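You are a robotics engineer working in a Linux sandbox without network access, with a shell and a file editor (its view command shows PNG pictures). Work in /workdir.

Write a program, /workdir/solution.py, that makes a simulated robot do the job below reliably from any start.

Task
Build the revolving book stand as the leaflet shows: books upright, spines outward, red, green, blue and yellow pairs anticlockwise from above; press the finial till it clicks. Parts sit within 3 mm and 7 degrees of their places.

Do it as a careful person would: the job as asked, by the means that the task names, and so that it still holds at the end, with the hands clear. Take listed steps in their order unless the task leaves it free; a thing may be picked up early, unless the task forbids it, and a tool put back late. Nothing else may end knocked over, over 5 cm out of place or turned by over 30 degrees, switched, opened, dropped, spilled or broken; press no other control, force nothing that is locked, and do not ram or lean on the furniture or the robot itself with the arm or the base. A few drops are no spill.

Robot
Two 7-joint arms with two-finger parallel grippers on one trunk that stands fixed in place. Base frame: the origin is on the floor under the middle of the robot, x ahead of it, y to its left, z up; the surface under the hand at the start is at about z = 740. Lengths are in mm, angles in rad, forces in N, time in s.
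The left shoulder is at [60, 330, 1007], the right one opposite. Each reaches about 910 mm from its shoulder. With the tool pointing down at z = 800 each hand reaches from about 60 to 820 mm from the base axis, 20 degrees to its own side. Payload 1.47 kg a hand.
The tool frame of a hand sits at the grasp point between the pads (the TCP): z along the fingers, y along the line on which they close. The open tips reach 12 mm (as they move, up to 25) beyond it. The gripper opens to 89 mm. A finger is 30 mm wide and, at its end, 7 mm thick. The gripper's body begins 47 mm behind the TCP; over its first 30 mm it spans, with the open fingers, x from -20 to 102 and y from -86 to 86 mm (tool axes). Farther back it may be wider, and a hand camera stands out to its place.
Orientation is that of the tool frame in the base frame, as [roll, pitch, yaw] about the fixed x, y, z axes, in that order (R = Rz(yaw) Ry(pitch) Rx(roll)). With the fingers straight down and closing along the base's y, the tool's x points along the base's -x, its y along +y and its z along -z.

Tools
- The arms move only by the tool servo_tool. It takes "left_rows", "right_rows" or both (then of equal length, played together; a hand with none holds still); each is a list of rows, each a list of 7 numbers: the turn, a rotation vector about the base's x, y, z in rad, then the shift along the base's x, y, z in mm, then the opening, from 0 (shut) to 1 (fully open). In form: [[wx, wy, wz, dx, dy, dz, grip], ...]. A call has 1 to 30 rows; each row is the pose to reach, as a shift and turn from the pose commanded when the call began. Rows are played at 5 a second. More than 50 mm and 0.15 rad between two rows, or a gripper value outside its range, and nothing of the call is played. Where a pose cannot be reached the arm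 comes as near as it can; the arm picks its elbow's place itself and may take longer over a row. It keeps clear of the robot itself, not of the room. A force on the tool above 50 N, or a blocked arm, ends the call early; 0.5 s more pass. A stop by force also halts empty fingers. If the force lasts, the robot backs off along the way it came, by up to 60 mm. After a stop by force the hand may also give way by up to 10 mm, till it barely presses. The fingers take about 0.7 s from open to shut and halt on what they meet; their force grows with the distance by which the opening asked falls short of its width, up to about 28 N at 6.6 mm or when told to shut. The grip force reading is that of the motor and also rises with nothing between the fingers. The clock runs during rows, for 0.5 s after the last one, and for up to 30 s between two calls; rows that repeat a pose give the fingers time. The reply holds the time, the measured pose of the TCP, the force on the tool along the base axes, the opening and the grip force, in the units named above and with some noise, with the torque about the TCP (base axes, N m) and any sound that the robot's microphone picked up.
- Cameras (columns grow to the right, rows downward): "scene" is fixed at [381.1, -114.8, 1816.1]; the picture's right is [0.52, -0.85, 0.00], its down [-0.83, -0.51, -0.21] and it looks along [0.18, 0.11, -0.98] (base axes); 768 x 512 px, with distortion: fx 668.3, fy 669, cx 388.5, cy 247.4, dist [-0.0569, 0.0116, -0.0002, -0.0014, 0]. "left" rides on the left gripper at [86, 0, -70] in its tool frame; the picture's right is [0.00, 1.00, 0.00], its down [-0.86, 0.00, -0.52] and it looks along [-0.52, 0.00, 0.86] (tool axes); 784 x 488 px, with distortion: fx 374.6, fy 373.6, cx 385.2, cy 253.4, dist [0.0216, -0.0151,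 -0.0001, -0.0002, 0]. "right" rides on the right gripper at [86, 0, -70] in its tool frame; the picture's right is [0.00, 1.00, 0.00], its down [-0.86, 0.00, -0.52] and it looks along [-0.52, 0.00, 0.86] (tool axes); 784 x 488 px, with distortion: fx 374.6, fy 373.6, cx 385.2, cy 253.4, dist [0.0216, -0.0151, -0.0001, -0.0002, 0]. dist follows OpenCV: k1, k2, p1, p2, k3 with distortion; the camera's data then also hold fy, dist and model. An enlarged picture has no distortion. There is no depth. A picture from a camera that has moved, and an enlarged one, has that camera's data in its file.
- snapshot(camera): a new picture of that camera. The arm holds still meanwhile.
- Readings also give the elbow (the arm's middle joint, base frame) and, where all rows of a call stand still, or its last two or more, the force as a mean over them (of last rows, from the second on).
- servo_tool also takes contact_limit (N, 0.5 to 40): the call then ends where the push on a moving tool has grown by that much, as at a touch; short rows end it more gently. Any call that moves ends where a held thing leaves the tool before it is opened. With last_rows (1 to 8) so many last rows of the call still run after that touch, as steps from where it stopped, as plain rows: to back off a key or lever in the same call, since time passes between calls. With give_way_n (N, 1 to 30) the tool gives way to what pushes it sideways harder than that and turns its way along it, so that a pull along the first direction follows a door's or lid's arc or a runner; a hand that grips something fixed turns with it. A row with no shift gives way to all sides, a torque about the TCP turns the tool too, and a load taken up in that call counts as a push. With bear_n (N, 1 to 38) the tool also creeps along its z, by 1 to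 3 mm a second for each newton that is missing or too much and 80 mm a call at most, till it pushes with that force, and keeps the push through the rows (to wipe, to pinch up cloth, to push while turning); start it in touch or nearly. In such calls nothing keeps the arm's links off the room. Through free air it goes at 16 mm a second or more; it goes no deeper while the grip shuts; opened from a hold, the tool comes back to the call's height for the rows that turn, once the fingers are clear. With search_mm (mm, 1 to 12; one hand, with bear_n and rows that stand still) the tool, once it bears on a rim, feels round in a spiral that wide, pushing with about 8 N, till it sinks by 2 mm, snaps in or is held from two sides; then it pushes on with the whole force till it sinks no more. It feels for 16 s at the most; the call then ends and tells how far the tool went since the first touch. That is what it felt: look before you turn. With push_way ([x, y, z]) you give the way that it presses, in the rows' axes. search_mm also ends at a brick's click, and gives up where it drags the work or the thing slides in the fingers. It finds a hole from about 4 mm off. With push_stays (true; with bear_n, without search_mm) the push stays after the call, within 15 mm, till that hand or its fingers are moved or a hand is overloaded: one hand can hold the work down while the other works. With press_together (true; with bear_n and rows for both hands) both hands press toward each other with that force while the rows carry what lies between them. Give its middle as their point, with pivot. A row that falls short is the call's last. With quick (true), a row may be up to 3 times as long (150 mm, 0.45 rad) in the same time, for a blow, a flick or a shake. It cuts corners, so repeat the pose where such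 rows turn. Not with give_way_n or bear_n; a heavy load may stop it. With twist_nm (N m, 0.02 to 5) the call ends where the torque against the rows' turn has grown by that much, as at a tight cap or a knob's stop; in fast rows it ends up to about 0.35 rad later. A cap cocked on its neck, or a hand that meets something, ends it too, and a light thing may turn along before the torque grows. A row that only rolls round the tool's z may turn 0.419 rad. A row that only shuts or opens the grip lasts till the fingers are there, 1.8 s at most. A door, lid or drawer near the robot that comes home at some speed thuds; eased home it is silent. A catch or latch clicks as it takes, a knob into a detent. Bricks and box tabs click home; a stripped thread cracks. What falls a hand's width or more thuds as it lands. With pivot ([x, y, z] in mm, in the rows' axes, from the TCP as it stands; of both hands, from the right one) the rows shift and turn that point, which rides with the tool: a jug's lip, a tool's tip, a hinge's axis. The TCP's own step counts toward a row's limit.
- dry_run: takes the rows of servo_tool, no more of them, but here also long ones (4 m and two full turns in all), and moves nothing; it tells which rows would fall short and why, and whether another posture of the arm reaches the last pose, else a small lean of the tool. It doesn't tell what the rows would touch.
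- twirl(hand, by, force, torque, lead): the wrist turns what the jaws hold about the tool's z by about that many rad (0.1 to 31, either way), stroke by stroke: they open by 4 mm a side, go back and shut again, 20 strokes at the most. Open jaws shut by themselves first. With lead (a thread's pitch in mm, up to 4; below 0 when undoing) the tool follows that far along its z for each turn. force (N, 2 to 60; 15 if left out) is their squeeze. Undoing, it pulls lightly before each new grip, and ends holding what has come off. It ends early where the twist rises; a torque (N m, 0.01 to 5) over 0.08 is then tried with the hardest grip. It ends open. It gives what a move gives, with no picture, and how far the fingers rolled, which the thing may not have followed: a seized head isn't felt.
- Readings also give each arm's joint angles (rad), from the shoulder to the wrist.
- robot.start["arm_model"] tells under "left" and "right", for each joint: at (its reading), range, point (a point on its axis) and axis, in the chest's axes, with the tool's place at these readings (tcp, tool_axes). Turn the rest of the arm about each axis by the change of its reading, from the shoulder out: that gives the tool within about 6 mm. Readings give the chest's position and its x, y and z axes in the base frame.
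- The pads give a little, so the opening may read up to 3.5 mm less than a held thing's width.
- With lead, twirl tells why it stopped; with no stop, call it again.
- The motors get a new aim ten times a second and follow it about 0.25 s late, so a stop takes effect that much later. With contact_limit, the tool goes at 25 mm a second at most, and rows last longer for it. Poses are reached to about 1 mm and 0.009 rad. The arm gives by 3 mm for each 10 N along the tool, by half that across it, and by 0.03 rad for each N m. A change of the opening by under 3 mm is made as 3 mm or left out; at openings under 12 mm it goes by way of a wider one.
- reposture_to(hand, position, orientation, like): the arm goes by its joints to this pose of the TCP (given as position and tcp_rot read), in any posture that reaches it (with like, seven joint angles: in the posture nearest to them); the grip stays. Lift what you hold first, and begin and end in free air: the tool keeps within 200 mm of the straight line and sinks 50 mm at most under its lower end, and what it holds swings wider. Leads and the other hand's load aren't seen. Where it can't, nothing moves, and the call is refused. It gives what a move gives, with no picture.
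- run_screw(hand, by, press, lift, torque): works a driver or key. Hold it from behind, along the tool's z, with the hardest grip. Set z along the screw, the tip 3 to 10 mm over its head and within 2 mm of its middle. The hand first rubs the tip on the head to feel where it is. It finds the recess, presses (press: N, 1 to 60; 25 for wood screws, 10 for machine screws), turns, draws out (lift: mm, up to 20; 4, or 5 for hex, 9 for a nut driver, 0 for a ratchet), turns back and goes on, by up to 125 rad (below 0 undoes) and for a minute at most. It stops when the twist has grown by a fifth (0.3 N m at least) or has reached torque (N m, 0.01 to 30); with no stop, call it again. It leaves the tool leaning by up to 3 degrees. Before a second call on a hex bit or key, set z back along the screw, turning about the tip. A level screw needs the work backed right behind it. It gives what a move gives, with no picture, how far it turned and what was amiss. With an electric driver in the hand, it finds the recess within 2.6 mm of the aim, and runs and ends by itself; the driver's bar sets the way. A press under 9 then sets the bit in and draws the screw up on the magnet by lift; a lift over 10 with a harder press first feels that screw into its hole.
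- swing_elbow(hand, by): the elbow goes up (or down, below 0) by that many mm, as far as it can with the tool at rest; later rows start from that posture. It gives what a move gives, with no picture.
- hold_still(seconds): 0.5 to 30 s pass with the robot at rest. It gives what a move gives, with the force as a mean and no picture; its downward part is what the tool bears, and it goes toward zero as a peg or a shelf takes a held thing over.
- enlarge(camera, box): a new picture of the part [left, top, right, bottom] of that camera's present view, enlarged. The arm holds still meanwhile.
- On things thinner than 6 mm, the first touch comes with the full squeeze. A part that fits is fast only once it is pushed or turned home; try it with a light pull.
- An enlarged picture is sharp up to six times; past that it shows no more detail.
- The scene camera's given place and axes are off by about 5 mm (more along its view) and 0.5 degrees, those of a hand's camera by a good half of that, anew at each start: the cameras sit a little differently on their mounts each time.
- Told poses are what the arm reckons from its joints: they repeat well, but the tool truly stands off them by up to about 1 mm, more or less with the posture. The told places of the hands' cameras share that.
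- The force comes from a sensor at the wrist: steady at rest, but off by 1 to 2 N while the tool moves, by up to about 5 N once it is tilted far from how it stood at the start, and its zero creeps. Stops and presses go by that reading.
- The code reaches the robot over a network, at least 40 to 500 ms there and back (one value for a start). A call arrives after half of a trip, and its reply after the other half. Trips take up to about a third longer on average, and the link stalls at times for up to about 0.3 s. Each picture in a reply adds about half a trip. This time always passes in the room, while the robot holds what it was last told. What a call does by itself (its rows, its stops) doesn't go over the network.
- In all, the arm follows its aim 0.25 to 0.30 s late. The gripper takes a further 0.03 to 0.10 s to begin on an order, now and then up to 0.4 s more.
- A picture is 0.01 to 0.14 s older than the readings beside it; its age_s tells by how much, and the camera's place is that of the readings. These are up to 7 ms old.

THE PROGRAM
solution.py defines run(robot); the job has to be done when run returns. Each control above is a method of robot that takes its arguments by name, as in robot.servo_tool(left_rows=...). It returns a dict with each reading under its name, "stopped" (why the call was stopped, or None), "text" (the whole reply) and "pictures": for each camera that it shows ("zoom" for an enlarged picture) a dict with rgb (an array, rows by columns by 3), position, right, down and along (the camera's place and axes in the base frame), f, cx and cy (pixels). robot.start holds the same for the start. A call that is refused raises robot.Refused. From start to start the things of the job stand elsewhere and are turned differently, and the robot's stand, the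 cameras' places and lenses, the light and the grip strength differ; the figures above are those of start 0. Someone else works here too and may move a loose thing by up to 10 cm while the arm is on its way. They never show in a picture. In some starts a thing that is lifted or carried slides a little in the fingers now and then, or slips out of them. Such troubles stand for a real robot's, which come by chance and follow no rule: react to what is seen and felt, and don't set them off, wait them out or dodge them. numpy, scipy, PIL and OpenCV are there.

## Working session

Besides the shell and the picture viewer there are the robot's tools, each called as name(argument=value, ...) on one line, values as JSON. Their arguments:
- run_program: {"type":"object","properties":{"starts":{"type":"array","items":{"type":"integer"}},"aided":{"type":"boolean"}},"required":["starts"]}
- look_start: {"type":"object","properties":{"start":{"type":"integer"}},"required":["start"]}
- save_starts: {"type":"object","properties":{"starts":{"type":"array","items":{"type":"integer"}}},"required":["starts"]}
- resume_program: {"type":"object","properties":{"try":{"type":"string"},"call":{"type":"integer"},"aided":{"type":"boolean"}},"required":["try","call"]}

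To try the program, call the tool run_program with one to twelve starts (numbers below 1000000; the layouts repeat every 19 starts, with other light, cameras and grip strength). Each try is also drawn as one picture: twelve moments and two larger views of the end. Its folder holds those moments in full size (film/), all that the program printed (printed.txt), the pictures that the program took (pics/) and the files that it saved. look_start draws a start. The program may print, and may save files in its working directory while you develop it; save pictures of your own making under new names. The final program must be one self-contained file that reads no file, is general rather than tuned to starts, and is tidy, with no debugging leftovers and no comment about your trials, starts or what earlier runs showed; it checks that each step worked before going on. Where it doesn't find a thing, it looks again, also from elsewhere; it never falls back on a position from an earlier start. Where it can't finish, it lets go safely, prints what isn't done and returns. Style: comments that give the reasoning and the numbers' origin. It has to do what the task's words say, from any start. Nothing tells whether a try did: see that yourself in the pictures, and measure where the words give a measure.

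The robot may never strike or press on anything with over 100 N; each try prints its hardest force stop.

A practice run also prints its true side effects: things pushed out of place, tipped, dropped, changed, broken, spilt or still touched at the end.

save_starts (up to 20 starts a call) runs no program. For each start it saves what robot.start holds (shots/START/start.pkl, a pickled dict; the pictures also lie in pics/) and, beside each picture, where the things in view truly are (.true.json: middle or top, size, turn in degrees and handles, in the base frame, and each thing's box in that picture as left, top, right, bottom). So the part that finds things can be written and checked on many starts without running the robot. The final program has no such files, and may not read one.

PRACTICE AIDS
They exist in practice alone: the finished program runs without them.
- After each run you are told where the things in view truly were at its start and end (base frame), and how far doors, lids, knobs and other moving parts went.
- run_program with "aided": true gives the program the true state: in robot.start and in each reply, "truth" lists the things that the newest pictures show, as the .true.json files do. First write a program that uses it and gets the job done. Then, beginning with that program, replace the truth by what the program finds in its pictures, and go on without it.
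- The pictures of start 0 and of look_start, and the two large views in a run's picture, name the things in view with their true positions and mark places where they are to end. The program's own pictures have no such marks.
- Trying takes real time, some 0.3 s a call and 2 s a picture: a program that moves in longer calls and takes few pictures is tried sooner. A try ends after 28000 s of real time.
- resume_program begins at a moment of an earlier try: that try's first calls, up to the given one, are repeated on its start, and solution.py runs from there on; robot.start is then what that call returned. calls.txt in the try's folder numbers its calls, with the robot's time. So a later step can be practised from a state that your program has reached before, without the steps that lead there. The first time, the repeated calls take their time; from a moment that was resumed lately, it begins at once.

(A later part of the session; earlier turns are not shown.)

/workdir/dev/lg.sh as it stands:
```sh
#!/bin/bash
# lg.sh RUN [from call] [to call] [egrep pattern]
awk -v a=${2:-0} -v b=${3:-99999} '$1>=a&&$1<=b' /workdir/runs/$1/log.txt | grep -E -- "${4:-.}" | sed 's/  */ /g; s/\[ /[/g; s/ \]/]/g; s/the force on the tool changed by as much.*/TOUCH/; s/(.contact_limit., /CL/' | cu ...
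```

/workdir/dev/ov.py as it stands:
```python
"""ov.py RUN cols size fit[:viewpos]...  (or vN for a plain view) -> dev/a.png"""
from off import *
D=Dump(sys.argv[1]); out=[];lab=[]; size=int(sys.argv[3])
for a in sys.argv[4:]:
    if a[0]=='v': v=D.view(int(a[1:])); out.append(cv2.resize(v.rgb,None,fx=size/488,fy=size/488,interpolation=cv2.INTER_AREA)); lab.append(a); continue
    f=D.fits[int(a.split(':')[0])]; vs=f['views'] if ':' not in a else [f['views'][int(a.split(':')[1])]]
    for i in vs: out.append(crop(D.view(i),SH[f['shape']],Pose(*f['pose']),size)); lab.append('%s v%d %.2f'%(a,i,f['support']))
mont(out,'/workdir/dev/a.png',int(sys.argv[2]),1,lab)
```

```bash
cd /workdir && export OMP_NUM_THREADS=1 OPENBLAS_NUM_THREADS=1 && W=170 dev/lg.sh 047_start170 239 254 | head -30; python3 dev/ov.py 047_start170 3 620 298 299 301 305 308 314
```

```text
239 418 . l ser 7 [-210.9 133.4 -0.1] -> [311.1, 95.4, 945.3] F [0.0, -0.2, -0.5] o 16.80 j357 [0.18 0.08 2.25] 
240 418 fit#297 partition [61] s=0.72 [356.98 91.73 746.35] yaw 89.23 lean [-0.94 1.27] step [-2.21 -0.28 -1.23] [-0.95 0.99 -0.85]
241 419 . l ser 3 [44.8 -1.8 0.1] -> [356.1, 93.2, 945.5] F [0.0, -0.1, -0.8] o 16.80 j357 [0.15 0.05 2.19] 
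242 421 . l ser 3 [-0. 0. -65.1] -> [355.4, 93.5, 880.8] F [0.0, 0.3, -0.5] o 16.80 j357 [0.17 0.04 2.2] 
243 421 fit#298 partition [62] s=0.92 [355.33 89.43 744.4] yaw 89.63 lean [0.09 2.16] step [-1.58 0.87 -1.98] [1.03 0.9 0.43]
243 421 PICK partition [355.41 91.88 748.88] yaw 89.63 lean [0.09 2.16] up [-0.04 0. 1.] bottom 748.00 grasp [355.56 95.18 836.43] yaw -90.37 lean [-0.09 -2.16] w 5.00 ro
244 422 . l ser 2 [-0.2 1.9 -12.] -> [355.9, 94.9, 868.7] F [0.2, 0.2, -0.6] o 16.80 j357 [0.15 0.07 2.17] 
245 424 . l ser 7 [-0.1 0.1 -32.4] CL5) -> [355.9, 95.4, 836.1] F [0.2, 0.1, -0.6] o 16.80 j357 [0.16 0.07 2.17] 
246 425 . l ser 1 [0. 0. 0.] -> [355.8, 95.5, 836.0] F [-0.2, 0.6, -0.5] o 4.80 j357 [0.16 0.08 2.15] 
247 425 fit#299 partition [63] s=0.73 [354.66 91.4 748.71] yaw 89.27 lean [0.21 2.22] step [-0.31 0.43 0.] [-0.07 0.07 -0.23]
248 427 . l ser 2 [0. -0. 4.] -> [355.5, 95.4, 839.8] F [-0.4, 0.7, -1.5] o 4.80 j357 [0.16 0.08 2.15] 
249 428 . l ser 2 [0. -0. 7.9] -> [355.3, 95.1, 848.1] F [-0.2, 0.2, -0.8] o 4.80 j357 [0.16 0.09 2.15] 
250 429 . l ser 3 [0. -0. 15.8] -> [355.2, 95.3, 864.0] F [0.1, 0.3, -1.0] o 4.80 j357 [0.16 0.09 2.15] 
251 431 . l ser 3 [0. 0. 87.] -> [355.6, 94.8, 951.3] F [0.4, 0.5, -0.7] o 4.80 j357 [0.15 0.09 2.15] 
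252 435 . l ser 20 [35.9 -41.7 0.] -> [391.3, 53.2, 950.7] F [-0.2, 0.1, -0.8] o 4.80 j357 [0.01 -0.01 -0.5] 
253 439 . l ser 15 [12.6 -14.7 19.] -> [403.8, 38.8, 970.1] F [0.4, 0.1, -1.1] o 4.80 j357 [-0.02 -0. -2.44] 
254 441 . l ser 4 [59.8 -107.3 0.] -> [463.5, -68.4, 969.5] F [-0.1, 0.1, -1.2] o 4.80 j357 [-0.09 0.03 -2.38] 
```

View /workdir/dev/a.png

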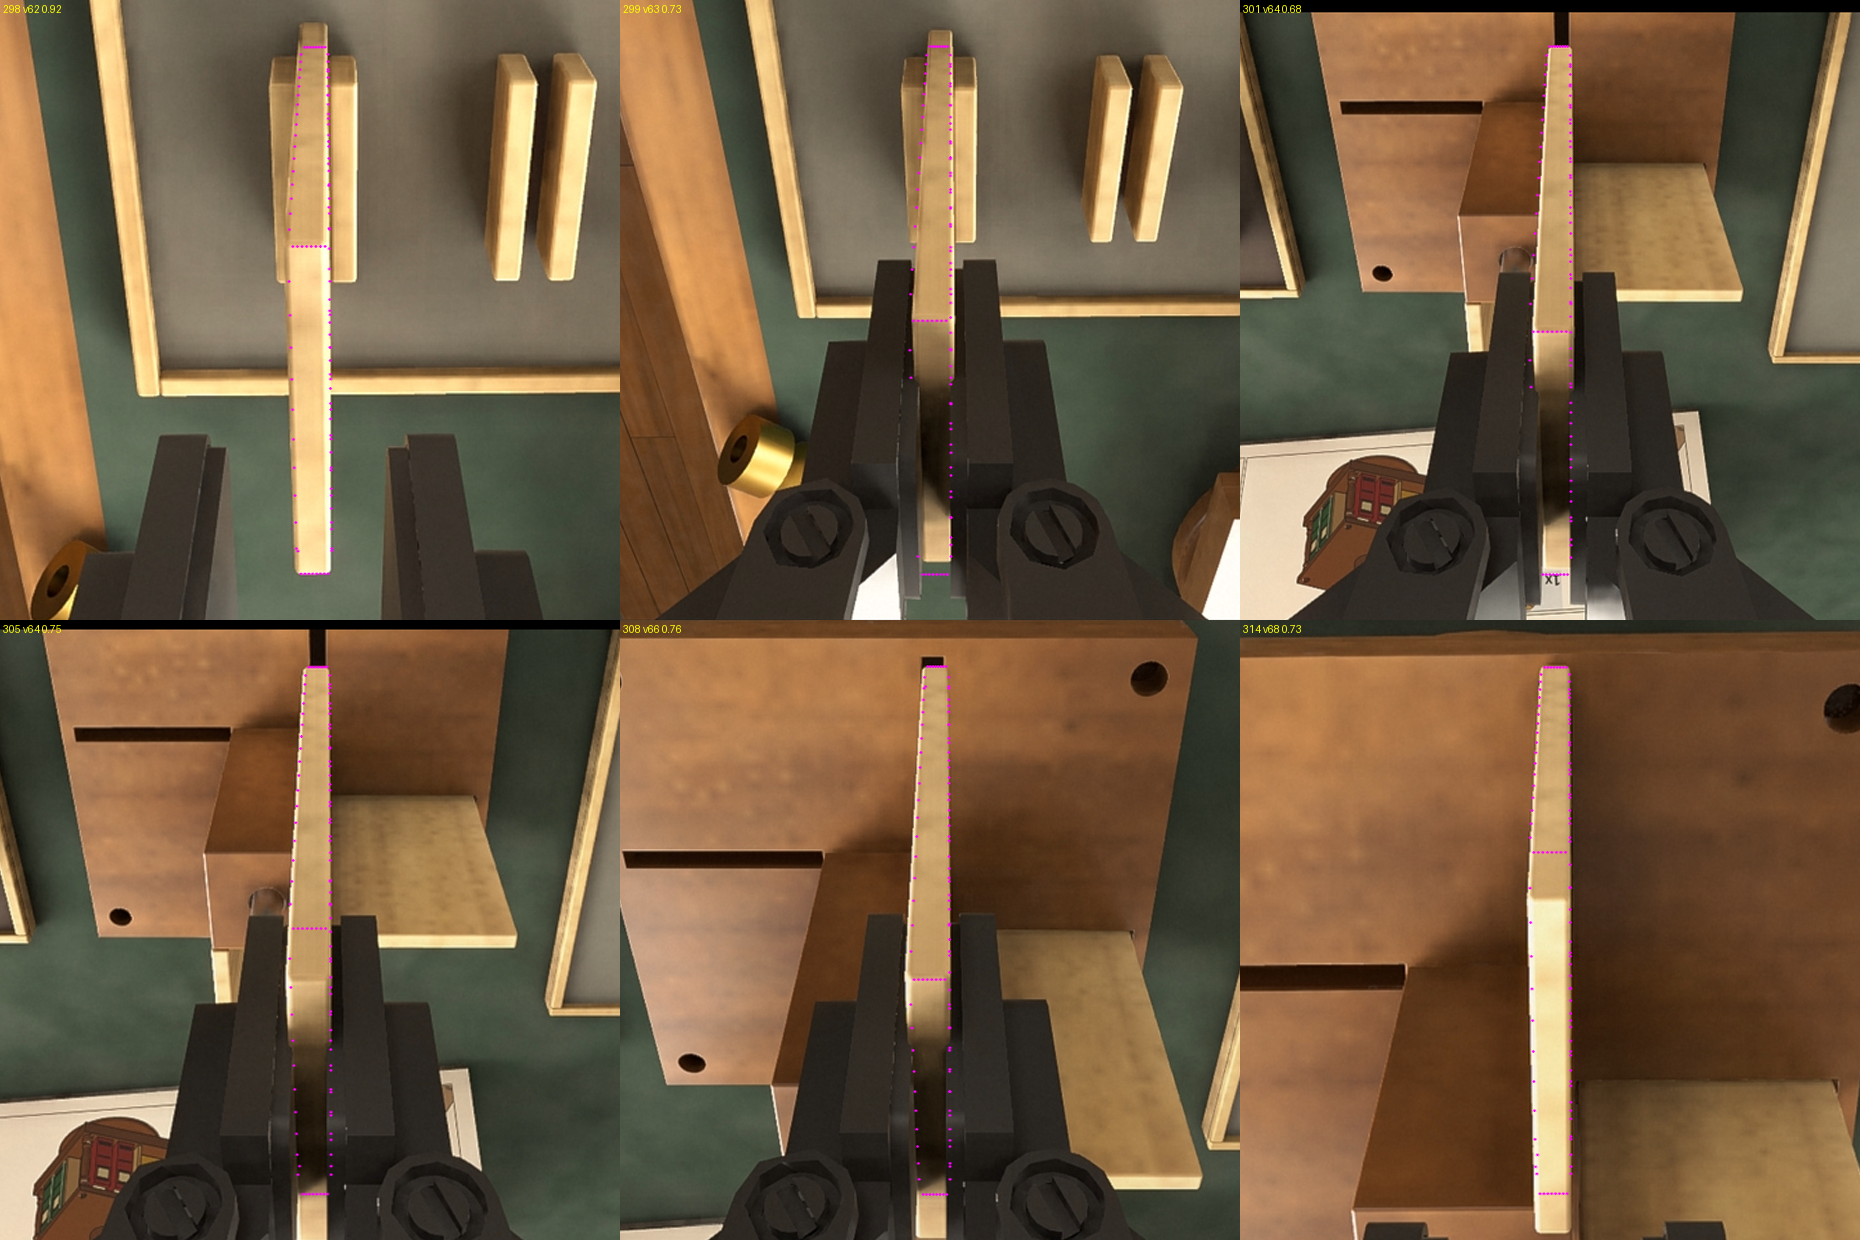

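```bash
cd /workdir && sed -n '/^class Edges/,/^def calibrate/p' src/14_view.py; sed -n '/^class Thing/,$p' src/12_shapes.py
```

```text
class Edges:
    """A shape's outline laid over one picture, with the picture's edges near each sample."""

    def __init__(self, shape, pose, view, spread=0, about=(0, 0, 0), screens=()):
        samples = shape.outline(pose.inverse()(view.camera.p))
        screens = [*screens, *(load for load in view.load if load.shape.name != shape.name)]
        samples = samples[view.sees(pose(samples[:, :3]), screens)]
        self.view, self.points, self.directions = view, samples[:, :3], samples[:, 3:]
        self.pixels = view.project(pose(self.points))
        along = view.project(pose(self.points + 0.05 * self.directions)) - self.pixels
        self.normals = np.c_[-along[:, 1], along[:, 0]] / (np.hypot(*along.T)[:, None] + 1e-12)
        self.jacobian = np.stack([self.shift(nudged(pose, 1e-3 * axis, about)) * 1e3
                                  for axis in np.eye(6)], axis=1)
        # An edge is good to about 0.7 pixels, and the models to about 0.2 mm.
        self.blur = np.full(len(samples), np.hypot(0.7, 0.2 * view.K[0, 0] / norm(pose.p - view.camera.p)))
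        self.offsets = self.strengths = np.zeros((0, 6))
        if len(samples):
            reach = np.linalg.norm(self.jacobian * spread, axis=1).max() * 2.5 + 7 * self.blur[0]
            self.offsets, self.strengths = view.edges_across(self.pixels, self.normals, min(int(reach), 120))

    def evidence(self):
        """How many samples lie on a strong edge. Faint edges are everywhere, and count little."""
        return (self.strengths ** 2 / (1 + (self.offsets / (2.5 * self.blur[:, None])) ** 2)).max(1).sum()

    def traced(self):
        """The samples that have a clear edge within about a millimetre, each moved exactly onto it."""
        worth = self.strengths / (1 + (self.offsets / (5 * self.blur[:, None])) ** 2)
        across, by = self.jacobian[:, :3], self.offsets[np.arange(len(worth)), worth.argmax(1)]
        moved = self.points + across * (by / ((across ** 2).sum(1) + 1e-9))[:, None]
        return np.c_[moved, self.directions][worth.max(1) > 0.4]

    def shift(self, pose):
        return ((self.view.project(pose(self.points)) - self.pixels) * self.normals).sum(1)


class Fit:
    """The pose near `guess` at which a shape's outline lies best on the pictures' edges.

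    `spread` tells how far off the guess may be (three shifts, three turns, in the shape's axes).
    A cloud of trial poses that shrinks round the best one gets past stray edges; least squares
    then finish. `met` tells which samples of the visible outline lie on an edge, and `support`
    their share: under 0.35 where the thing is not, 0.45 to 0.98 where it is."""

    DICE = np.random.default_rng(0)

    def __init__(self, shape, guess, views, spread, about=(0, 0, 0), screens=(), start=np.zeros(6)):
        spread, about = np.maximum(spread, 1e-6), np.array(about, float)
        self.step, self.support, self.stretch = start.copy(), 0.0, 0.0
        self.pose = nudged(guess, self.step, about)
        for share, slack in [(1, 1), (0.6, 1), (0.35, 1), (0.2, 1), (0.1, 1), (0, 3), (0, 2), (0, 1), (0, 1)]:
            self.edges = [Edges(shape, self.pose, view, share * spread, about, screens) for view in views]
            J, blur, offsets, strengths = (np.concatenate([getattr(e, name) for e in self.edges])
                                           for name in ("jacobian", "blur", "offsets", "strengths"))
            if len(J) < 4:
                return
            if share:
                trials = np.vstack([np.zeros(6), self.DICE.normal(size=(500, 6))]) * share * spread
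                width = np.hypot(blur, 0.3 * share * np.linalg.norm(J * spread, axis=1))
                moved = (trials @ J.T / width).astype(np.float32)
                near = np.zeros_like(moved)
                for offset, strength in zip(np.float32(offsets.T / width), np.float32(strengths.T)):
                    near = np.maximum(near, strength / (1 + (moved - offset) ** 2))
                self.step += trials[np.argmax(near.mean(1) - 0.002 * (((self.step + trials) / spread) ** 2).sum(1))]
            else:
                weights = strengths / (1 + (offsets / (slack * blur[:, None])) ** 2) ** 2
                self.matched = offsets[np.arange(len(J)), weights.argmax(1)]
                self.weight = weights.max(1) / blur ** 2
                normal = J.T @ (J * self.weight[:, None]) + np.diag(spread ** -2.0)
                self.step += np.linalg.solve(normal, J.T @ (self.weight * self.matched) - self.step / spread ** 2)
            self.pose = nudged(guess, self.step, about)
        self.met = ((abs(offsets) < 1.5 * blur[:, None]) & (strengths > 0.25)).any(1)
        self.support, self.stretch = float(self.met.sum() / max(len(J), 25)), ((self.step / spread) ** 2).sum()


def best_fit(shape, guess, views, spread, about=(0, 0, 0), screens=()):
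    """A fit can settle on a parallel edge, so a doubtful one is tried again from where it ended."""
    best = Fit(shape, guess, views, spread, about, screens)
    for _ in range(3):
        if best.support > 0.9:
            break
        best = max(best, Fit(shape, guess, views, spread, about, screens, best.step), key=lambda f: f.support)
    return best


def calibrate(hand, fits, level):
class Thing:
    """A part and where it was last seen or put."""

    def __init__(self, shape, pose, cover=None):
        self.shape, self.pose, self.cover = shape, pose, cover
        self.home = None    # where it was last taken from
        self.seat = None    # its pose on the lower deck, once it is there

    def at(self, pose):
        return Thing(self.shape, pose, self.cover)

    @property
    def colours(self):
        return [self.shape.colour, self.cover] if self.cover else [self.shape.colour]

    @property
    def cloud(self):
        return self.pose(self.shape.cloud)

    @property
    def middle(self):
        return self.pose(self.shape.middle)

    @property
    def bottom(self):
        return self.cloud[:, 2].min()

    @property
    def top(self):
        return self.cloud[:, 2].max()

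    @property
    def stands(self):
        return self.pose.R[2, 2] > 0.85

    @property
    def slant(self):
        """The turn, in its own axes, that would lay it flat on its lowest face."""
        up = self.pose.R[2]
        return np.cross(np.sign(up) * (abs(up) == abs(up).max()), up)

    def turn_by(self, vector):
        self.pose = nudged(self.pose, np.r_[0, 0, 0, vector], self.shape.middle)

    def simplify(self):
        """Of poses that look alike, takes the one with z upward and, for a turned part, y level."""
        if self.shape in SAME_UPSIDE_DOWN and self.pose.R[2, 2] < -0.1:
            self.turn_by([0, PI, 0])
        if isinstance(self.shape, Turned) and not self.stands:
            self.turn_by([0, 0, np.arctan2(-self.pose.R[2, 1], -self.pose.R[2, 0])])

    def __str__(self):
        return f"{self.cover} {self.shape.name}" if self.cover else self.shape.name
```

```bash
cd /workdir && wc -l src/*.py && cat src/30_bench.py
```

```text
   120 src/10_base.py
   250 src/12_shapes.py
   227 src/14_view.py
   318 src/16_find.py
   288 src/20_hand.py
   156 src/25_grasp.py
   516 src/30_bench.py
   483 src/40_job.py
  2358 total
# ---------------------------------------------------------------------------------------------
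# The workbench: what stands where, and taking things up.
# ---------------------------------------------------------------------------------------------

# Where the TCP goes (x, y, heading) for the pictures that cover each arm's half of the table.
LOOKOUTS = {"left": [(330, 290, -0.4), (400, 20, 0.3), (580, 130, 0.0), (520, 330, -1.5)],
            "right": [(330, -480, 0.4), (330, -200, -0.3), (600, -250, 0.0), (530, -520, 1.5)]}
FINDERS = {FOOT: find_foot, LOWER_DECK: find_lower_deck, TOP_DECK: find_top_deck, PARTITION: find_partitions,
           RING: find_ring, FINIAL: find_finial, BOOK: find_books, POST: find_posts}
PARTS_OF = {"left": list(FINDERS)[:6], "right": list(FINDERS)[6:]}
KIT = ([(shape, None) for shape in [FOOT, RING, LOWER_DECK, TOP_DECK, FINIAL] + [PARTITION, POST] * 4]
       + [(BOOK, cover) for cover in PAIRS * 2])
# The support of a fit from which a thing counts as seen, and the least that will do with other signs.
SEEN, FAINT = 0.45, 0.27
# Places on the lower deck, whose four sides are alike. The books' places come from fitting the
# leaflet's drawings: spines flush with the partition's end.
SIDES = [upright([0, 0, 0], side * PI / 2) for side in range(4)]
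PARTITION_SEATS = [side @ upright([*SLOT_AT, PLATE - SLOT_DEPTH]) for side in SIDES]
POST_SEATS = [side @ upright([HOLE_AT, HOLE_AT, PLATE - PIN_DEPTH]) for side in SIDES]
BOOK_SEATS = [[side @ upright([44.8, y, PLATE]) for y in (7.7, 39.6)] for side in SIDES]


def times_seen(thing, views):
    return sum(view.sees(thing.cloud).mean() for view in views)


def spot_lower_deck(views, table):
    """Until a camera's mount is known its views disagree by up to 10 mm, so each is asked alone."""
    spread = np.array([4, 4, 3, 0.01, 0.01, 0.04])
    fits = [best_fit(LOWER_DECK, pose, [view], spread) for _, pose in find_lower_deck(Plan(views, table.boards, table.area))
            for view in views if times_seen(Thing(LOWER_DECK, pose), [view]) > 0.7]
    if not fits:
        raise Trouble("no lower deck is in sight")
    return Thing(LOWER_DECK, max(fits, key=lambda fit: fit.support).pose)


class Bench:
    def __init__(self, robot):
        self.robot, self.left, self.right = robot, Hand(robot, "left"), Hand(robot, "right")
        self.loose, self.built = [], []
        self.overviews = {"left": [], "right": []}
        self.table = None
        self.deck = None                    # the uppermost deck that is on the spindle
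        self.working = self.trying = None   # the arm at work, and the pose it is going for
        # Within one step: where a lost part may well be, poses that failed, places that proved empty.
        self.hints, self.tried, self.doubted = [], [], []

    @property
    def spindle(self):
        hubs = [self.deck] if self.deck else self.loose_ones(FOOT)
        return at_height(hubs[0].pose.p, TABLE) if hubs else np.zeros(3)

    def loose_ones(self, shape, cover=None):
        return [thing for thing in self.loose if thing.shape is shape and cover in (None, thing.cover)]

    def built_at(self, shape, seat):
        return [thing for thing in self.built if thing.shape is shape and norm(thing.seat.p - seat.p) < 12]

    def others(self, *things):
        return [other for other in self.loose + self.built if other not in things]

    def obstacles(self, *ignored):
        return np.vstack([thing.cloud for thing in self.others(*ignored) + self.table.fixtures])

    def missing(self):
        return list((Counter(KIT) - Counter((thing.shape, thing.cover) for thing in self.others())).elements())

    def lacks(self, hand):
        return any(shape in PARTS_OF[hand.side] for shape, _ in self.missing())

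    def use(self, hand):
        """Only one arm works at a time; the other waits at its own side of the table."""
        if self.working not in (None, hand):
            self.park(self.working)
        self.working = hand

    def park(self, hand):
        hand.travel(tool_pose([300, 570 * hand.sign, 1060], 0.0))

    # ----- Looking -----

    def fit(self, thing, views, shift, rise, lean, yaw, guess=None):
        """Fits a thing whose place, height, lean and yaw are known to about these amounts."""
        guess = thing.at(guess or thing.pose)
        spread = np.sqrt(np.square([[shift, shift, rise], [lean, lean, yaw]]) @ guess.pose.R ** 2).ravel()
        spread[5] *= not isinstance(thing.shape, Turned)
        near = [other for other in self.others(thing, self.working.thing) if norm(other.middle - guess.middle) < 170]
        return best_fit(thing.shape, guess.pose, views, spread, thing.shape.middle, near)

    def recognise(self, thing, views, doubt=3.0, fallen=False):
        """Fits a thing that is known to within `doubt` mm and returns the support."""
        guesses, lean, yaw = [thing.pose], 0.015 if thing.shape in (POST, PARTITION) else 0.004, 0.015 * doubt
        if fallen or norm(thing.slant) > 0.03:
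            lean = yaw = 0.1 if fallen else yaw
        if thing.shape is FINIAL and not fallen:
            # It is too small to tell from afar which way round it lies.
            floor = at_height(thing.middle, thing.bottom)
            guesses, yaw = guesses + [upright(floor)] + [lying_finial(floor, k * PI / 3) for k in range(6)], 0.35
        fit = max((self.fit(thing, views, doubt, 3, lean, yaw, guess) for guess in guesses), key=lambda f: f.support)
        if fit.support > FAINT:
            thing.pose = fit.pose
            thing.simplify()
        return fit.support

    def rest(self, thing, eye):
        """Pictures tell lean and distance least well, so a thing that is nearly level at nearly the
        height of a known surface is put there, along the line of sight. A post that does not lie
        leans in its rack, or in the mouth of its hole."""
        leans, level = thing.shape is POST and thing.pose.R[2, 2] > 0.7, norm(thing.slant) < 0.035
        if level and not leans:
            thing.turn_by(thing.slant)
        floors = [TABLE] * (not self.table.in_tray(thing.middle)) + [TRAY + 2 * leans, DECK_SEAT + PLATE - 3.5 * leans]
        above, way = min(thing.bottom - floors, key=abs), thing.middle - eye
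        if abs(above) < (8 if level else 4):
            thing.pose = thing.pose.shifted(-above * way / way[2])

    def read_book(self, book, views):
        """Tells a book's cover, turns its pose the right way round and up, and returns the support.
        Glare can wash a cover out, so what is known of the book holds unless the views gainsay it."""
        screens, lean, ways = self.others(book), 0.004 if norm(book.slant) < 0.03 else 0.03, []
        trust = 0.08 if book.cover else 0
        book.cover = cover_of(book, views, screens)
        if not book.cover:
            return 0.0
        for way, bonus in ((book.at(book.pose), trust), (book.at(book.pose @ BOOK_REVERSED), 0)):
            if label_is_low(way, views, screens):
                way.turn_by([PI, 0, 0])
            fit = self.fit(book, views, 1.5, 2, lean, 0.03, way.pose)
            ways.append((fit.support + 0.3 * spine_evidence(book.at(fit.pose), views, screens) + bonus, fit))
        fit = max(ways, key=lambda pair: pair[0])[1]
        book.pose = fit.pose
        return fit.support

    def take_stock(self, views, shapes, fallen=False):
        """Looks for the missing things of these shapes: places that fit by colour, then by outline."""
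        for shape in shapes:
            wanted = [cover for kind, cover in self.missing() if kind is shape]
            if not wanted:
                continue
            plan = Plan(views, self.others() + self.table.boards, self.table.area)
            trials = [(score, pose, False) for score, pose in FINDERS[shape](plan)]
            trials += [(0.55, hint.pose, False) for hint in self.hints + self.table.racked if hint.shape is shape]
            for cover in set(wanted) if fallen else []:
                known, rivals = self.others() + self.table.fixtures, {other for _, other in self.missing()} - {cover, None}
                poses = find_fallen(Thing(shape, Pose(), cover), views, known, rivals, self.table.area)
                poses += find_lying_posts(Plan(views, known, self.table.area)) if shape is POST else []
                trials += [(score, pose, True) for score, pose in poses]
            rated = []
            for score, pose, anyhow in trials:
                thing = Thing(shape, pose)
                if not self.taken(thing):
                    support = self.recognise(thing, views, 3, anyhow)
                    if shape is BOOK and anyhow and support > FAINT:
                        support = self.read_book(thing, views)
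                        support -= cloth_evidence(thing, views, self.others()) if thing.cover == "blue" else 0
                    # One view alone is easily fooled, as by a tray's rim seen end on.
                    score += support - 0.3 * max(1.8 - times_seen(thing, views), 0)
                    score -= 0.15 * sum(norm(place - thing.middle) < 10 for place in self.doubted)
                    if support > FAINT and score > 1.0:
                        rated.append((score, thing))
            found = []
            for _, thing in sorted(rated, key=lambda pair: -pair[0]):
                if len(found) < len(wanted) and not self.taken(thing) and self.possible(thing):
                    found.append(thing)
                    self.loose.append(thing)
            for book in found if shape is BOOK else []:
                self.read_book(book, views)
                if not book.cover or sum(thing.cover == book.cover for thing in self.others()) > 2:
                    self.loose.remove(book)

    def taken(self, thing):
        """Whether a supposed thing is only a known one over again, or a drawing on the leaflet."""
        return (any(distances(thing.middle[None], board.cloud)[0] < 8 for board in self.table.boards)
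                or any(norm(thing.middle - other.middle) < 20 and FOOT not in (other.shape, thing.shape)
                       for other in self.others()))

    def possible(self, thing):
        """Whether a thing can truly be there: not sunk into the table or into another part."""
        cloud = thing.cloud
        return (thing.bottom > TABLE - 7 and (thing.stands or thing.shape not in BROAD)
                and sum((gaps_to(cloud, other.pose, other.shape.boxes) == 0).mean() for other in self.others(thing)) < 0.15)

    def restock(self, views, things, shapes, fallen):
        """Checks that these things are still where they were, and looks for those that are not."""
        for thing in things:
            if self.recognise(thing, views) < SEEN:
                self.loose.remove(thing)
        self.take_stock(views, shapes, fallen)

    def survey(self, hand, attempt=0):
        """Looks over an arm's half of the table, on later attempts from other places."""
        self.use(hand)
        aside = turn_z(2.4 * attempt)[:, 1] * 50 * (attempt > 1)
        views = []
        for x, y, heading in LOOKOUTS[hand.side]:
            lookout = tool_pose(aside + [x, y, 1070], heading, CAMERA_TILT)
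            if not views and not self.overviews[hand.side]:
                hand.straighten(lookout)
            hand.travel(lookout, opening=0)
            views.append(hand.look())
        hand.balance = np.median([view.felt_balance() for view in views], axis=0)
        self.overviews[hand.side] = views
        self.review(hand, attempt > 0)

    def review(self, hand, fallen=False):
        """Lists what an arm's overviews show: its own parts, or after a mishap any that are missing."""
        self.table = Table(self.overviews["left"] + self.overviews["right"])
        own = PARTS_OF[hand.side]
        self.restock(self.overviews[hand.side], [thing for thing in self.loose if thing.shape in own],
                     FINDERS if fallen else own, fallen)

    def look_round(self, hand, place, attempt=0):
        """Looks at a place from four sides, and finds out afresh what lies there."""
        views, points = [], self.obstacles()
        headings = np.array([-2.3, -0.77, 0.77, 2.3]) + 0.45 * np.sin(2.4 * attempt)
        for heading in hand.bearing(place) + headings * (1 if hand.wrist() < 0 else -1):
            # The place shows between the open fingers, which hide only the far corners.
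            tool = tool_pose(at_height(place, 960) + 40 * turn_z(heading)[:, 0], heading)
            with suppress(OutOfReach):
                self.view_from(hand, points, tool, FULL_OPENING)
            views.append(hand.look())
        if self.deck and norm((self.spindle - place)[:2]) < 220:
            if self.see_stand(views) and self.deck.shape is LOWER_DECK:
                self.see_posts(views)
        self.restock(views, [thing for thing in self.loose if norm((thing.middle - place)[:2]) < 140], FINDERS, True)

    def see_stand(self, views):
        """Measures the deck, which turns freely on its ring, with all that is on it; True if seen."""
        def likeness(pose):
            parts = [thing.at(pose @ thing.seat) for thing in self.built if thing.seat]
            return sum(np.r_[0, view.shows(part.colours[-1], part.cloud[part.cloud[:, 2] > TOP_SEAT - 35])].mean()
                       + Fit(part.shape, part.pose, [view], np.zeros(6)).support for part in parts for view in views)

        fit = self.fit(self.deck, views, 0.8, 0.5, 0.004, 0.04)
        pose = fit.pose
        if fit.support < 0.6:
            fit = max((self.fit(self.deck, views, 3, 0.5, 0.004, 0.08, self.deck.pose @ upright([0, 0, 0], yaw))
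                       for yaw in np.arange(-0.7, 0.71, 0.14)), key=lambda fit: fit.support)
            # The deck looks the same after a quarter turn, but what stands on it does not.
            pose = max((fit.pose @ upright([0, 0, 0], k * PI / 2) for k in range(4)),
                       key=lambda pose: likeness(pose) - 0.3 * pose.angle_to(self.deck.pose))
        if fit.support < SEEN:
            return False
        self.deck.pose = pose
        for thing in self.built:
            if thing.seat:
                thing.pose = pose @ thing.seat
        return True

    def see_posts(self, views):
        """A falling part can make a post jump in its hole and keel over. One with under half the usual
        support of 0.7 counts as missing, and a missing one may lean any way out of an empty hole."""
        for seat in POST_SEATS:
            for post in self.built_at(POST, seat):
                if times_seen(post, views) > 1.5 and self.fit(post, views, 0.5, 0.5, 0.015, 0.015).support < 0.35:
                    self.built.remove(post)
            if (POST, None) in self.missing() and not self.built_at(POST, seat):
                self.hints.append(Thing(POST, self.deck.pose @ seat))
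                for yaw, lean in itertools.product(np.arange(18) * PI / 9, (0.3, 0.6, 0.9)):
                    guess = self.deck.pose @ seat @ Pose(4 * UP, turn_z(yaw) @ turn([0, lean, 0]))
                    fit = best_fit(POST, guess, views, np.array([1.5, 1.5, 1.5, 0.1, 0.1, 0]), 2 * UP, self.others())
                    if fit.support > SEEN and norm(fit.step[:3]) < 5:
                        self.hints.append(Thing(POST, fit.pose))

    def view_from(self, hand, points, tool, opening):
        """Travels to a pose for a picture, drawing back from the leaflet if need be."""
        tool = hand.lifted(hand.within_reach(tool))
        while clearance(points, tool, opening) < 20:
            tool = tool.shifted([-10, 0, 5])
        hand.travel(tool, opening=opening)

    def calibrate_on(self, hand, deck):
        """Looks at the lower deck from four sides and from one step back."""
        self.use(hand)
        bearing, height = hand.bearing(deck.pose.p), max(deck.pose.p[2] + 190, CROSSING + 25)
        fits = []
        for heading, back in ((-2.2, 0), (-0.7, 0), (0, 100), (0.8, 0), (2.3, 0)):
            place = at_height(deck.pose.p, height + back / 4) - back * turn_z(bearing)[:, 0]
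            hand.travel(tool_pose(place, bearing + heading), opening=48)
            fits.append(self.fit(deck, [hand.look()], 5, 4, 0.01, 0.04))
            if fits[-1].support < 0.65:
                raise Trouble("the lower deck is not where it was seen")
            deck.pose = fits[-1].pose
        deck.pose, misfit = calibrate(hand, fits, DECK_SEAT if self.deck else TRAY)
        if misfit > 1.0:
            hand.mount = Pose()
            raise Trouble("the views of the lower deck disagree")

    # ----- Taking things up and putting them down -----

    def failures(self, tool, within):
        return sum(norm(tool.p - other.p) < within and tool.angle_to(other) < 0.4 for other in self.tried)

    def rate_grasps(self, hand, grasps, points, least_room=1.5):
        """Those grasps that have room and have not failed twice, the best first, with their worth."""
        rated = []
        for grasp in grasps:
            room, tries = hand.room(points, grasp.shifted(UP * grasp.by_touch), grasp.opening), self.failures(grasp, 12)
            if room > least_room and tries < 2:
                rated.append((min(room, 12) + 4 * min(room, 2.5) - grasp.cost - 6 * tries - hand.strain(grasp)
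                              - 1.2 * abs(hand.wrist(grasp) - hand.wrist()), grasp))
        return sorted(rated, key=lambda pair: -pair[0])

    def choose(self, hand, thing, grasps):
        """Settles on a grasp; True if it is one of `grasps`, not just one to move the thing by.
        One that the arm is said to fall short of is tried only when there is no other."""
        points, choices = self.obstacles(thing), []
        for kind, least_room in ((grasps, 1.5), (any_grasps, 0.5), (partial(askew_grasps, spindle=self.spindle), 0.5)):
            rated = self.rate_grasps(hand, kind(thing), points, least_room)
            rated = list(itertools.islice((pair for pair in rated if pair[1].find_way(points)), 20))
            if rated:
                self.trying = hand.best_of(rated, 20)
                if hand.reaches(self.trying):
                    return kind is grasps
                choices.append((self.trying, kind is grasps))
        self.trying, wanted = choices[0] if choices else (None, False)
        return wanted

    def lost(self, thing):
        self.loose.remove(thing)
        self.doubted.append(thing.middle)
        return Trouble(f"the {thing.shape.name} is not where it was seen")

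    def sight(self, hand, thing, grasps):
        """Looks closely from beside and then from just above the grasp. Where the two lines of sight
        cross is the thing's height. The closer look comes last, as things may be moved meanwhile."""
        points, eyes, lines = self.obstacles(thing), [], []
        for first in (True, False):
            self.choose(hand, thing, grasps)
            outward = np.arctan2(*(thing.middle - self.spindle)[1::-1]) + len(self.tried)
            grasp = self.trying or Grasp(tool_pose(thing.middle, outward), 30, 40)
            tool = tool_pose(at_height(grasp([0, 0, 20]), thing.top + 45), heading_of(grasp))
            if first:
                self.view_from(hand, points, hand.beside(tool, 45).shifted(35 * UP), grasp.opening)
            else:
                while clearance(points, tool, grasp.opening) < 15:
                    tool = tool.shifted(5 * UP)
                hand.travel(tool, opening=grasp.opening)
            view, cover = hand.look(np.vstack([thing.cloud + 6 * first, thing.cloud - 6 * first])), thing.cover
            support = self.recognise(thing, [view], 3 if first else 1.5)
            if first and cover and support > FAINT:
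                support = self.read_book(thing, [view])
            if support < SEEN or thing.cover != cover:
                raise self.lost(thing)
            eyes.append(view.camera.p)
            lines.append(thing.middle - view.camera.p)
        share = np.linalg.lstsq(np.c_[lines[0], -lines[1]], eyes[1] - eyes[0], rcond=None)[0][1]
        thing.pose = thing.pose.shifted((share - 1) * lines[1])
        self.rest(thing, eyes[1])
        if not self.possible(thing):
            raise self.lost(thing)
        if hand.room(points, grasp, grasp.opening) < 5:
            view = hand.look()
            for other in self.others(thing, *self.built):
                if norm(other.middle - thing.middle) < 80 and self.recognise(other, [view], 1.5) > SEEN:
                    self.rest(other, view.camera.p)

    def pick(self, hand, thing):
        """Takes a thing by the chosen grasp and lifts it clear of its rack or neighbours."""
        grasp, way = self.trying, self.trying.way
        ready = grasp.shifted(way / way[2] * (hand.aim.p[2] - 12 - grasp.p[2]))
        if hand.aim.angle_to(ready) > 0.2:
            ready = grasp.shifted(way / way[2] * (thing.top + 10 - lowest(grasp, finger_boxes(grasp.opening))))
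            hand.travel(hand.lifted(ready), opening=grasp.opening)
            blocked = hand.feel(ready, 25, 5)
        else:
            blocked = hand.go(ready, opening=grasp.opening)
        idle = hand.force, hand.twist
        if blocked or (hand.feel(grasp, 25, 5) and (hand.pose.p - grasp.p) @ way > 2.5):
            raise Trouble(f"the fingers met something on their way to the {thing}")
        hand.set_opening(0)
        if not grasp.width - 3.5 < hand.opening < (grasp.opening if grasp.askew else grasp.width + 3.5):
            hand.set_opening(grasp.opening)
            raise Trouble(f"the fingers missed the {thing}")
        # The pads square the thing to the line on which they close, and centre it.
        closing = hand.pose.R[:, 1]
        thing.turn_by(np.cross(grasp.R[:, 1], closing) @ thing.pose.R)
        if thing.shape in SAME_UPSIDE_DOWN and thing.pose.R[:, 2] @ grasp.R[:, 2] > 0:
            thing.turn_by([0, PI, 0])
        hand.thing, hand.grasp, self.trying = thing, grasp, None
        hand.hold(thing.pose.shifted(closing * ((hand.pose.p - thing.middle) @ closing)))
        thing.home = thing.pose
        self.hints.append(thing.at(thing.home))
        self.trace_load(hand)
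        hand.draw_out(way, *idle)

    def take(self, user, thing, grasps=work_grasps):
        """Takes a thing by one of `grasps`, after moving it or standing it up if none has room."""
        for _ in range(5):
            hand = self.fetcher(user, thing)
            self.use(hand)
            self.sight(hand, thing, grasps)
            ready = self.choose(hand, thing, grasps)
            if not self.trying:
                self.make_room(hand, thing)
                continue
            self.pick(hand, thing)
            if ready and hand is user:
                return
            self.set_aside(hand)
            if thing.shape is BOOK and thing.home.R[2, 2] < 0.85:
                # Its label may have been out of sight while it lay.
                hand.travel(thing.pose @ tool_pose([90, 0, 200], 0.0) if thing.stands else hand.aim)
                self.read_book(thing, [hand.look(thing.cloud)])
        raise Trouble(f"the {thing} cannot be got ready")

    def make_room(self, hand, thing):
        """Puts aside a loose part that hems a thing in: one that frees it, or else the nearest.
        A post stays in its rack, as it cannot stand elsewhere."""
        def can_take(part, *without):
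            return bool(self.rate_grasps(hand, any_grasps(part), self.obstacles(part, *without)))
        near = [other for other in self.others(thing, *self.built) if norm(other.middle - thing.middle) < 130
                and not (other.shape in (FOOT, POST) and other.stands) and can_take(other)]
        if not near:
            self.tried = []
            raise Trouble(f"there is no room for the fingers round the {thing}")
        self.take(hand, max(near, key=lambda other: (can_take(thing, other), -norm(other.middle - thing.middle))),
                  any_grasps)
        self.set_aside(hand)

    def fetcher(self, user, thing):
        """The other arm brings over what lies at the end of this one's reach, if only it can."""
        nearer = self.left if thing.middle[1] > 0 else self.right
        if nearer is not user and norm((thing.middle - SHOULDER[user.side])[:2]) > 600:
            points = self.obstacles(thing)
            for grasps, hand in itertools.product((any_grasps(thing), askew_grasps(thing, self.spindle)), (user, nearer)):
                if any(grasp.find_way(points) for _, grasp in self.rate_grasps(hand, grasps, points)):
                    return hand
        return user

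    def fit_load(self, hand, shape, view, shift, swing, guess=None):
        """Fits the load, which may have shifted along and swung about the tool's axes by so much."""
        spread = (np.array([shift, swing]) @ abs(hand.held.R)).ravel()
        return best_fit(shape, guess or hand.thing.pose, [view], spread, hand.held.inverse()(PADS))

    def trace_load(self, hand):
        """Notes where the load's crosswise edges show before it is lifted, to tell a slide by."""
        shape, view = hand.thing.shape, hand.look(hand.thing.cloud)
        fit = self.fit_load(hand, shape, view, [0.4, 0.5, 0.4], [0.005] * 3)
        if fit.support > SEEN:
            hand.hold(fit.pose)
        seen = Edges(shape, hand.thing.pose, view)
        for edges in (seen.traced(), np.c_[seen.points, seen.directions]):
            hand.trace = Shape(shape.name, None, [edges[abs(edges[:, 3:] @ hand.held.R[1]) > 0.6]], [], shape.boxes)
            if len(hand.trace.edges) > 12:
                break

    def see_load(self, hand):
        """Measures how the load sits now. Edges abound, so a slide is believed only if it explains
        three further samples, and any other shift, as from a knock, only if it explains eight."""
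        view, slides, rated = hand.look(hand.thing.cloud), np.arange(1.2, 18, 0.3), []
        evidence = np.array([Edges(hand.trace, hand.slid(by), view).evidence() for by in slides])
        evidence *= evidence == ndimage.maximum_filter1d(evidence, 7)
        for doubt, by, play in [(0, 0, 0.2), (8, 0, 2.5),
                                *[(3 + 0.1 * by, by, 0.2 + 0.06 * by) for by in slides[evidence.argsort()[-3:]]]]:
            fit = self.fit_load(hand, hand.trace, view, [play, 0, play], [0, play / 70, 0], hand.slid(by))
            rated.append((fit.edges[0].evidence() - doubt - 0.3 * fit.stretch, fit.pose))
        hand.hold(max(rated, key=lambda pair: pair[0])[1])
        fit = self.fit_load(hand, hand.thing.shape, view, [0, 0.4, 0], [0.005, 0, 0.005])
        if fit.support < FAINT:
            raise Trouble(f"the {hand.thing} does not sit in the fingers as it should")
        hand.hold(fit.pose)

    def put(self, hand, z, limit):
        """Lowers the load till it rests; True if that is at the height `z`. One that seems to stop
        short may only have slid down in the fingers."""
        hand.lower(z, limit)
        if hand.thing.pose.p[2] > z + 2.5:
            self.see_load(hand)
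        return hand.thing.pose.p[2] < z + 3

    def set_down(self, hand, goal):
        hand.travel(hand.lifted(hand.holding_at(goal)))
        if not hand.feel(hand.holding_at(goal.shifted(UP * 24)), 25, 6):
            hand.settle(goal.shifted(UP * 22))
            hand.lower(goal.p[2], 3)
        hand.release()
        hand.go(hand.aim.shifted(UP * 30), speed=60)
        hand.rise()

    def spots(self, foot=None):
        """Places on the table, and how much bare felt there is round each."""
        places, bare = self.table.spots(foot)
        return places, np.minimum(bare, distances(places, self.obstacles(foot, self.working.thing)))

    def set_aside(self, hand):
        """Puts the load on a roomy spot, away from the stand to be, turned so that the arm that
        builds it in can take it."""
        thing, (places, bare) = hand.thing, self.spots()
        user = self.left if thing.shape in PARTS_OF["left"] else self.right
        points = np.vstack([self.obstacles(thing)] + [TOP_DECK.cloud + at_height(self.spindle, z)
                                                      for z in np.linspace(DECK_SEAT, TOP_SEAT, 3)])
        lack = (3 * np.maximum(thing.shape.size.max() / 2 + 20 - bare, 0)
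                + np.maximum(200 - distances(places, self.spindle[None]), 0)
                + np.maximum(90 - distances(places, points[points[:, 2] > DECK_SEAT + 8]), 0)
                + np.maximum(abs(distances(places, SHOULDER[user.side][None]) - 470) - 160, 0)
                + np.maximum(distances(places, SHOULDER[hand.side][None]) - 680, 0)
                + 0.02 * distances(places, thing.middle[None]))
        rated = []
        for _ in range(6):
            place, least = places[lack.argmin()], lack.min()
            lack[distances(places, place[None]) < 60] = 999
            for heading in np.arange(12) * PI / 6:
                tool = tool_pose(place, heading, hand.grasp.set_tilt)
                there = thing.at(tool @ hand.held)
                tool = tool.shifted(place - at_height(there.middle, there.bottom))
                there = thing.at(tool @ hand.held)
                there.simplify()
                room = hand.room(points, tool, hand.grasp.opening)
                later = self.rate_grasps(user, work_grasps(there), points)
                rated.append((room + 20 * min(room, 4) - hand.strain(tool) - 0.5 * least - 20 * self.failures(tool, 60)
                              + (later[0][0] if later else -15), tool))
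        self.trying = hand.best_of(rated, 25)
        self.set_down(hand, self.trying @ hand.held)
        thing.simplify()
        self.rest(thing, thing.middle + UP)
```

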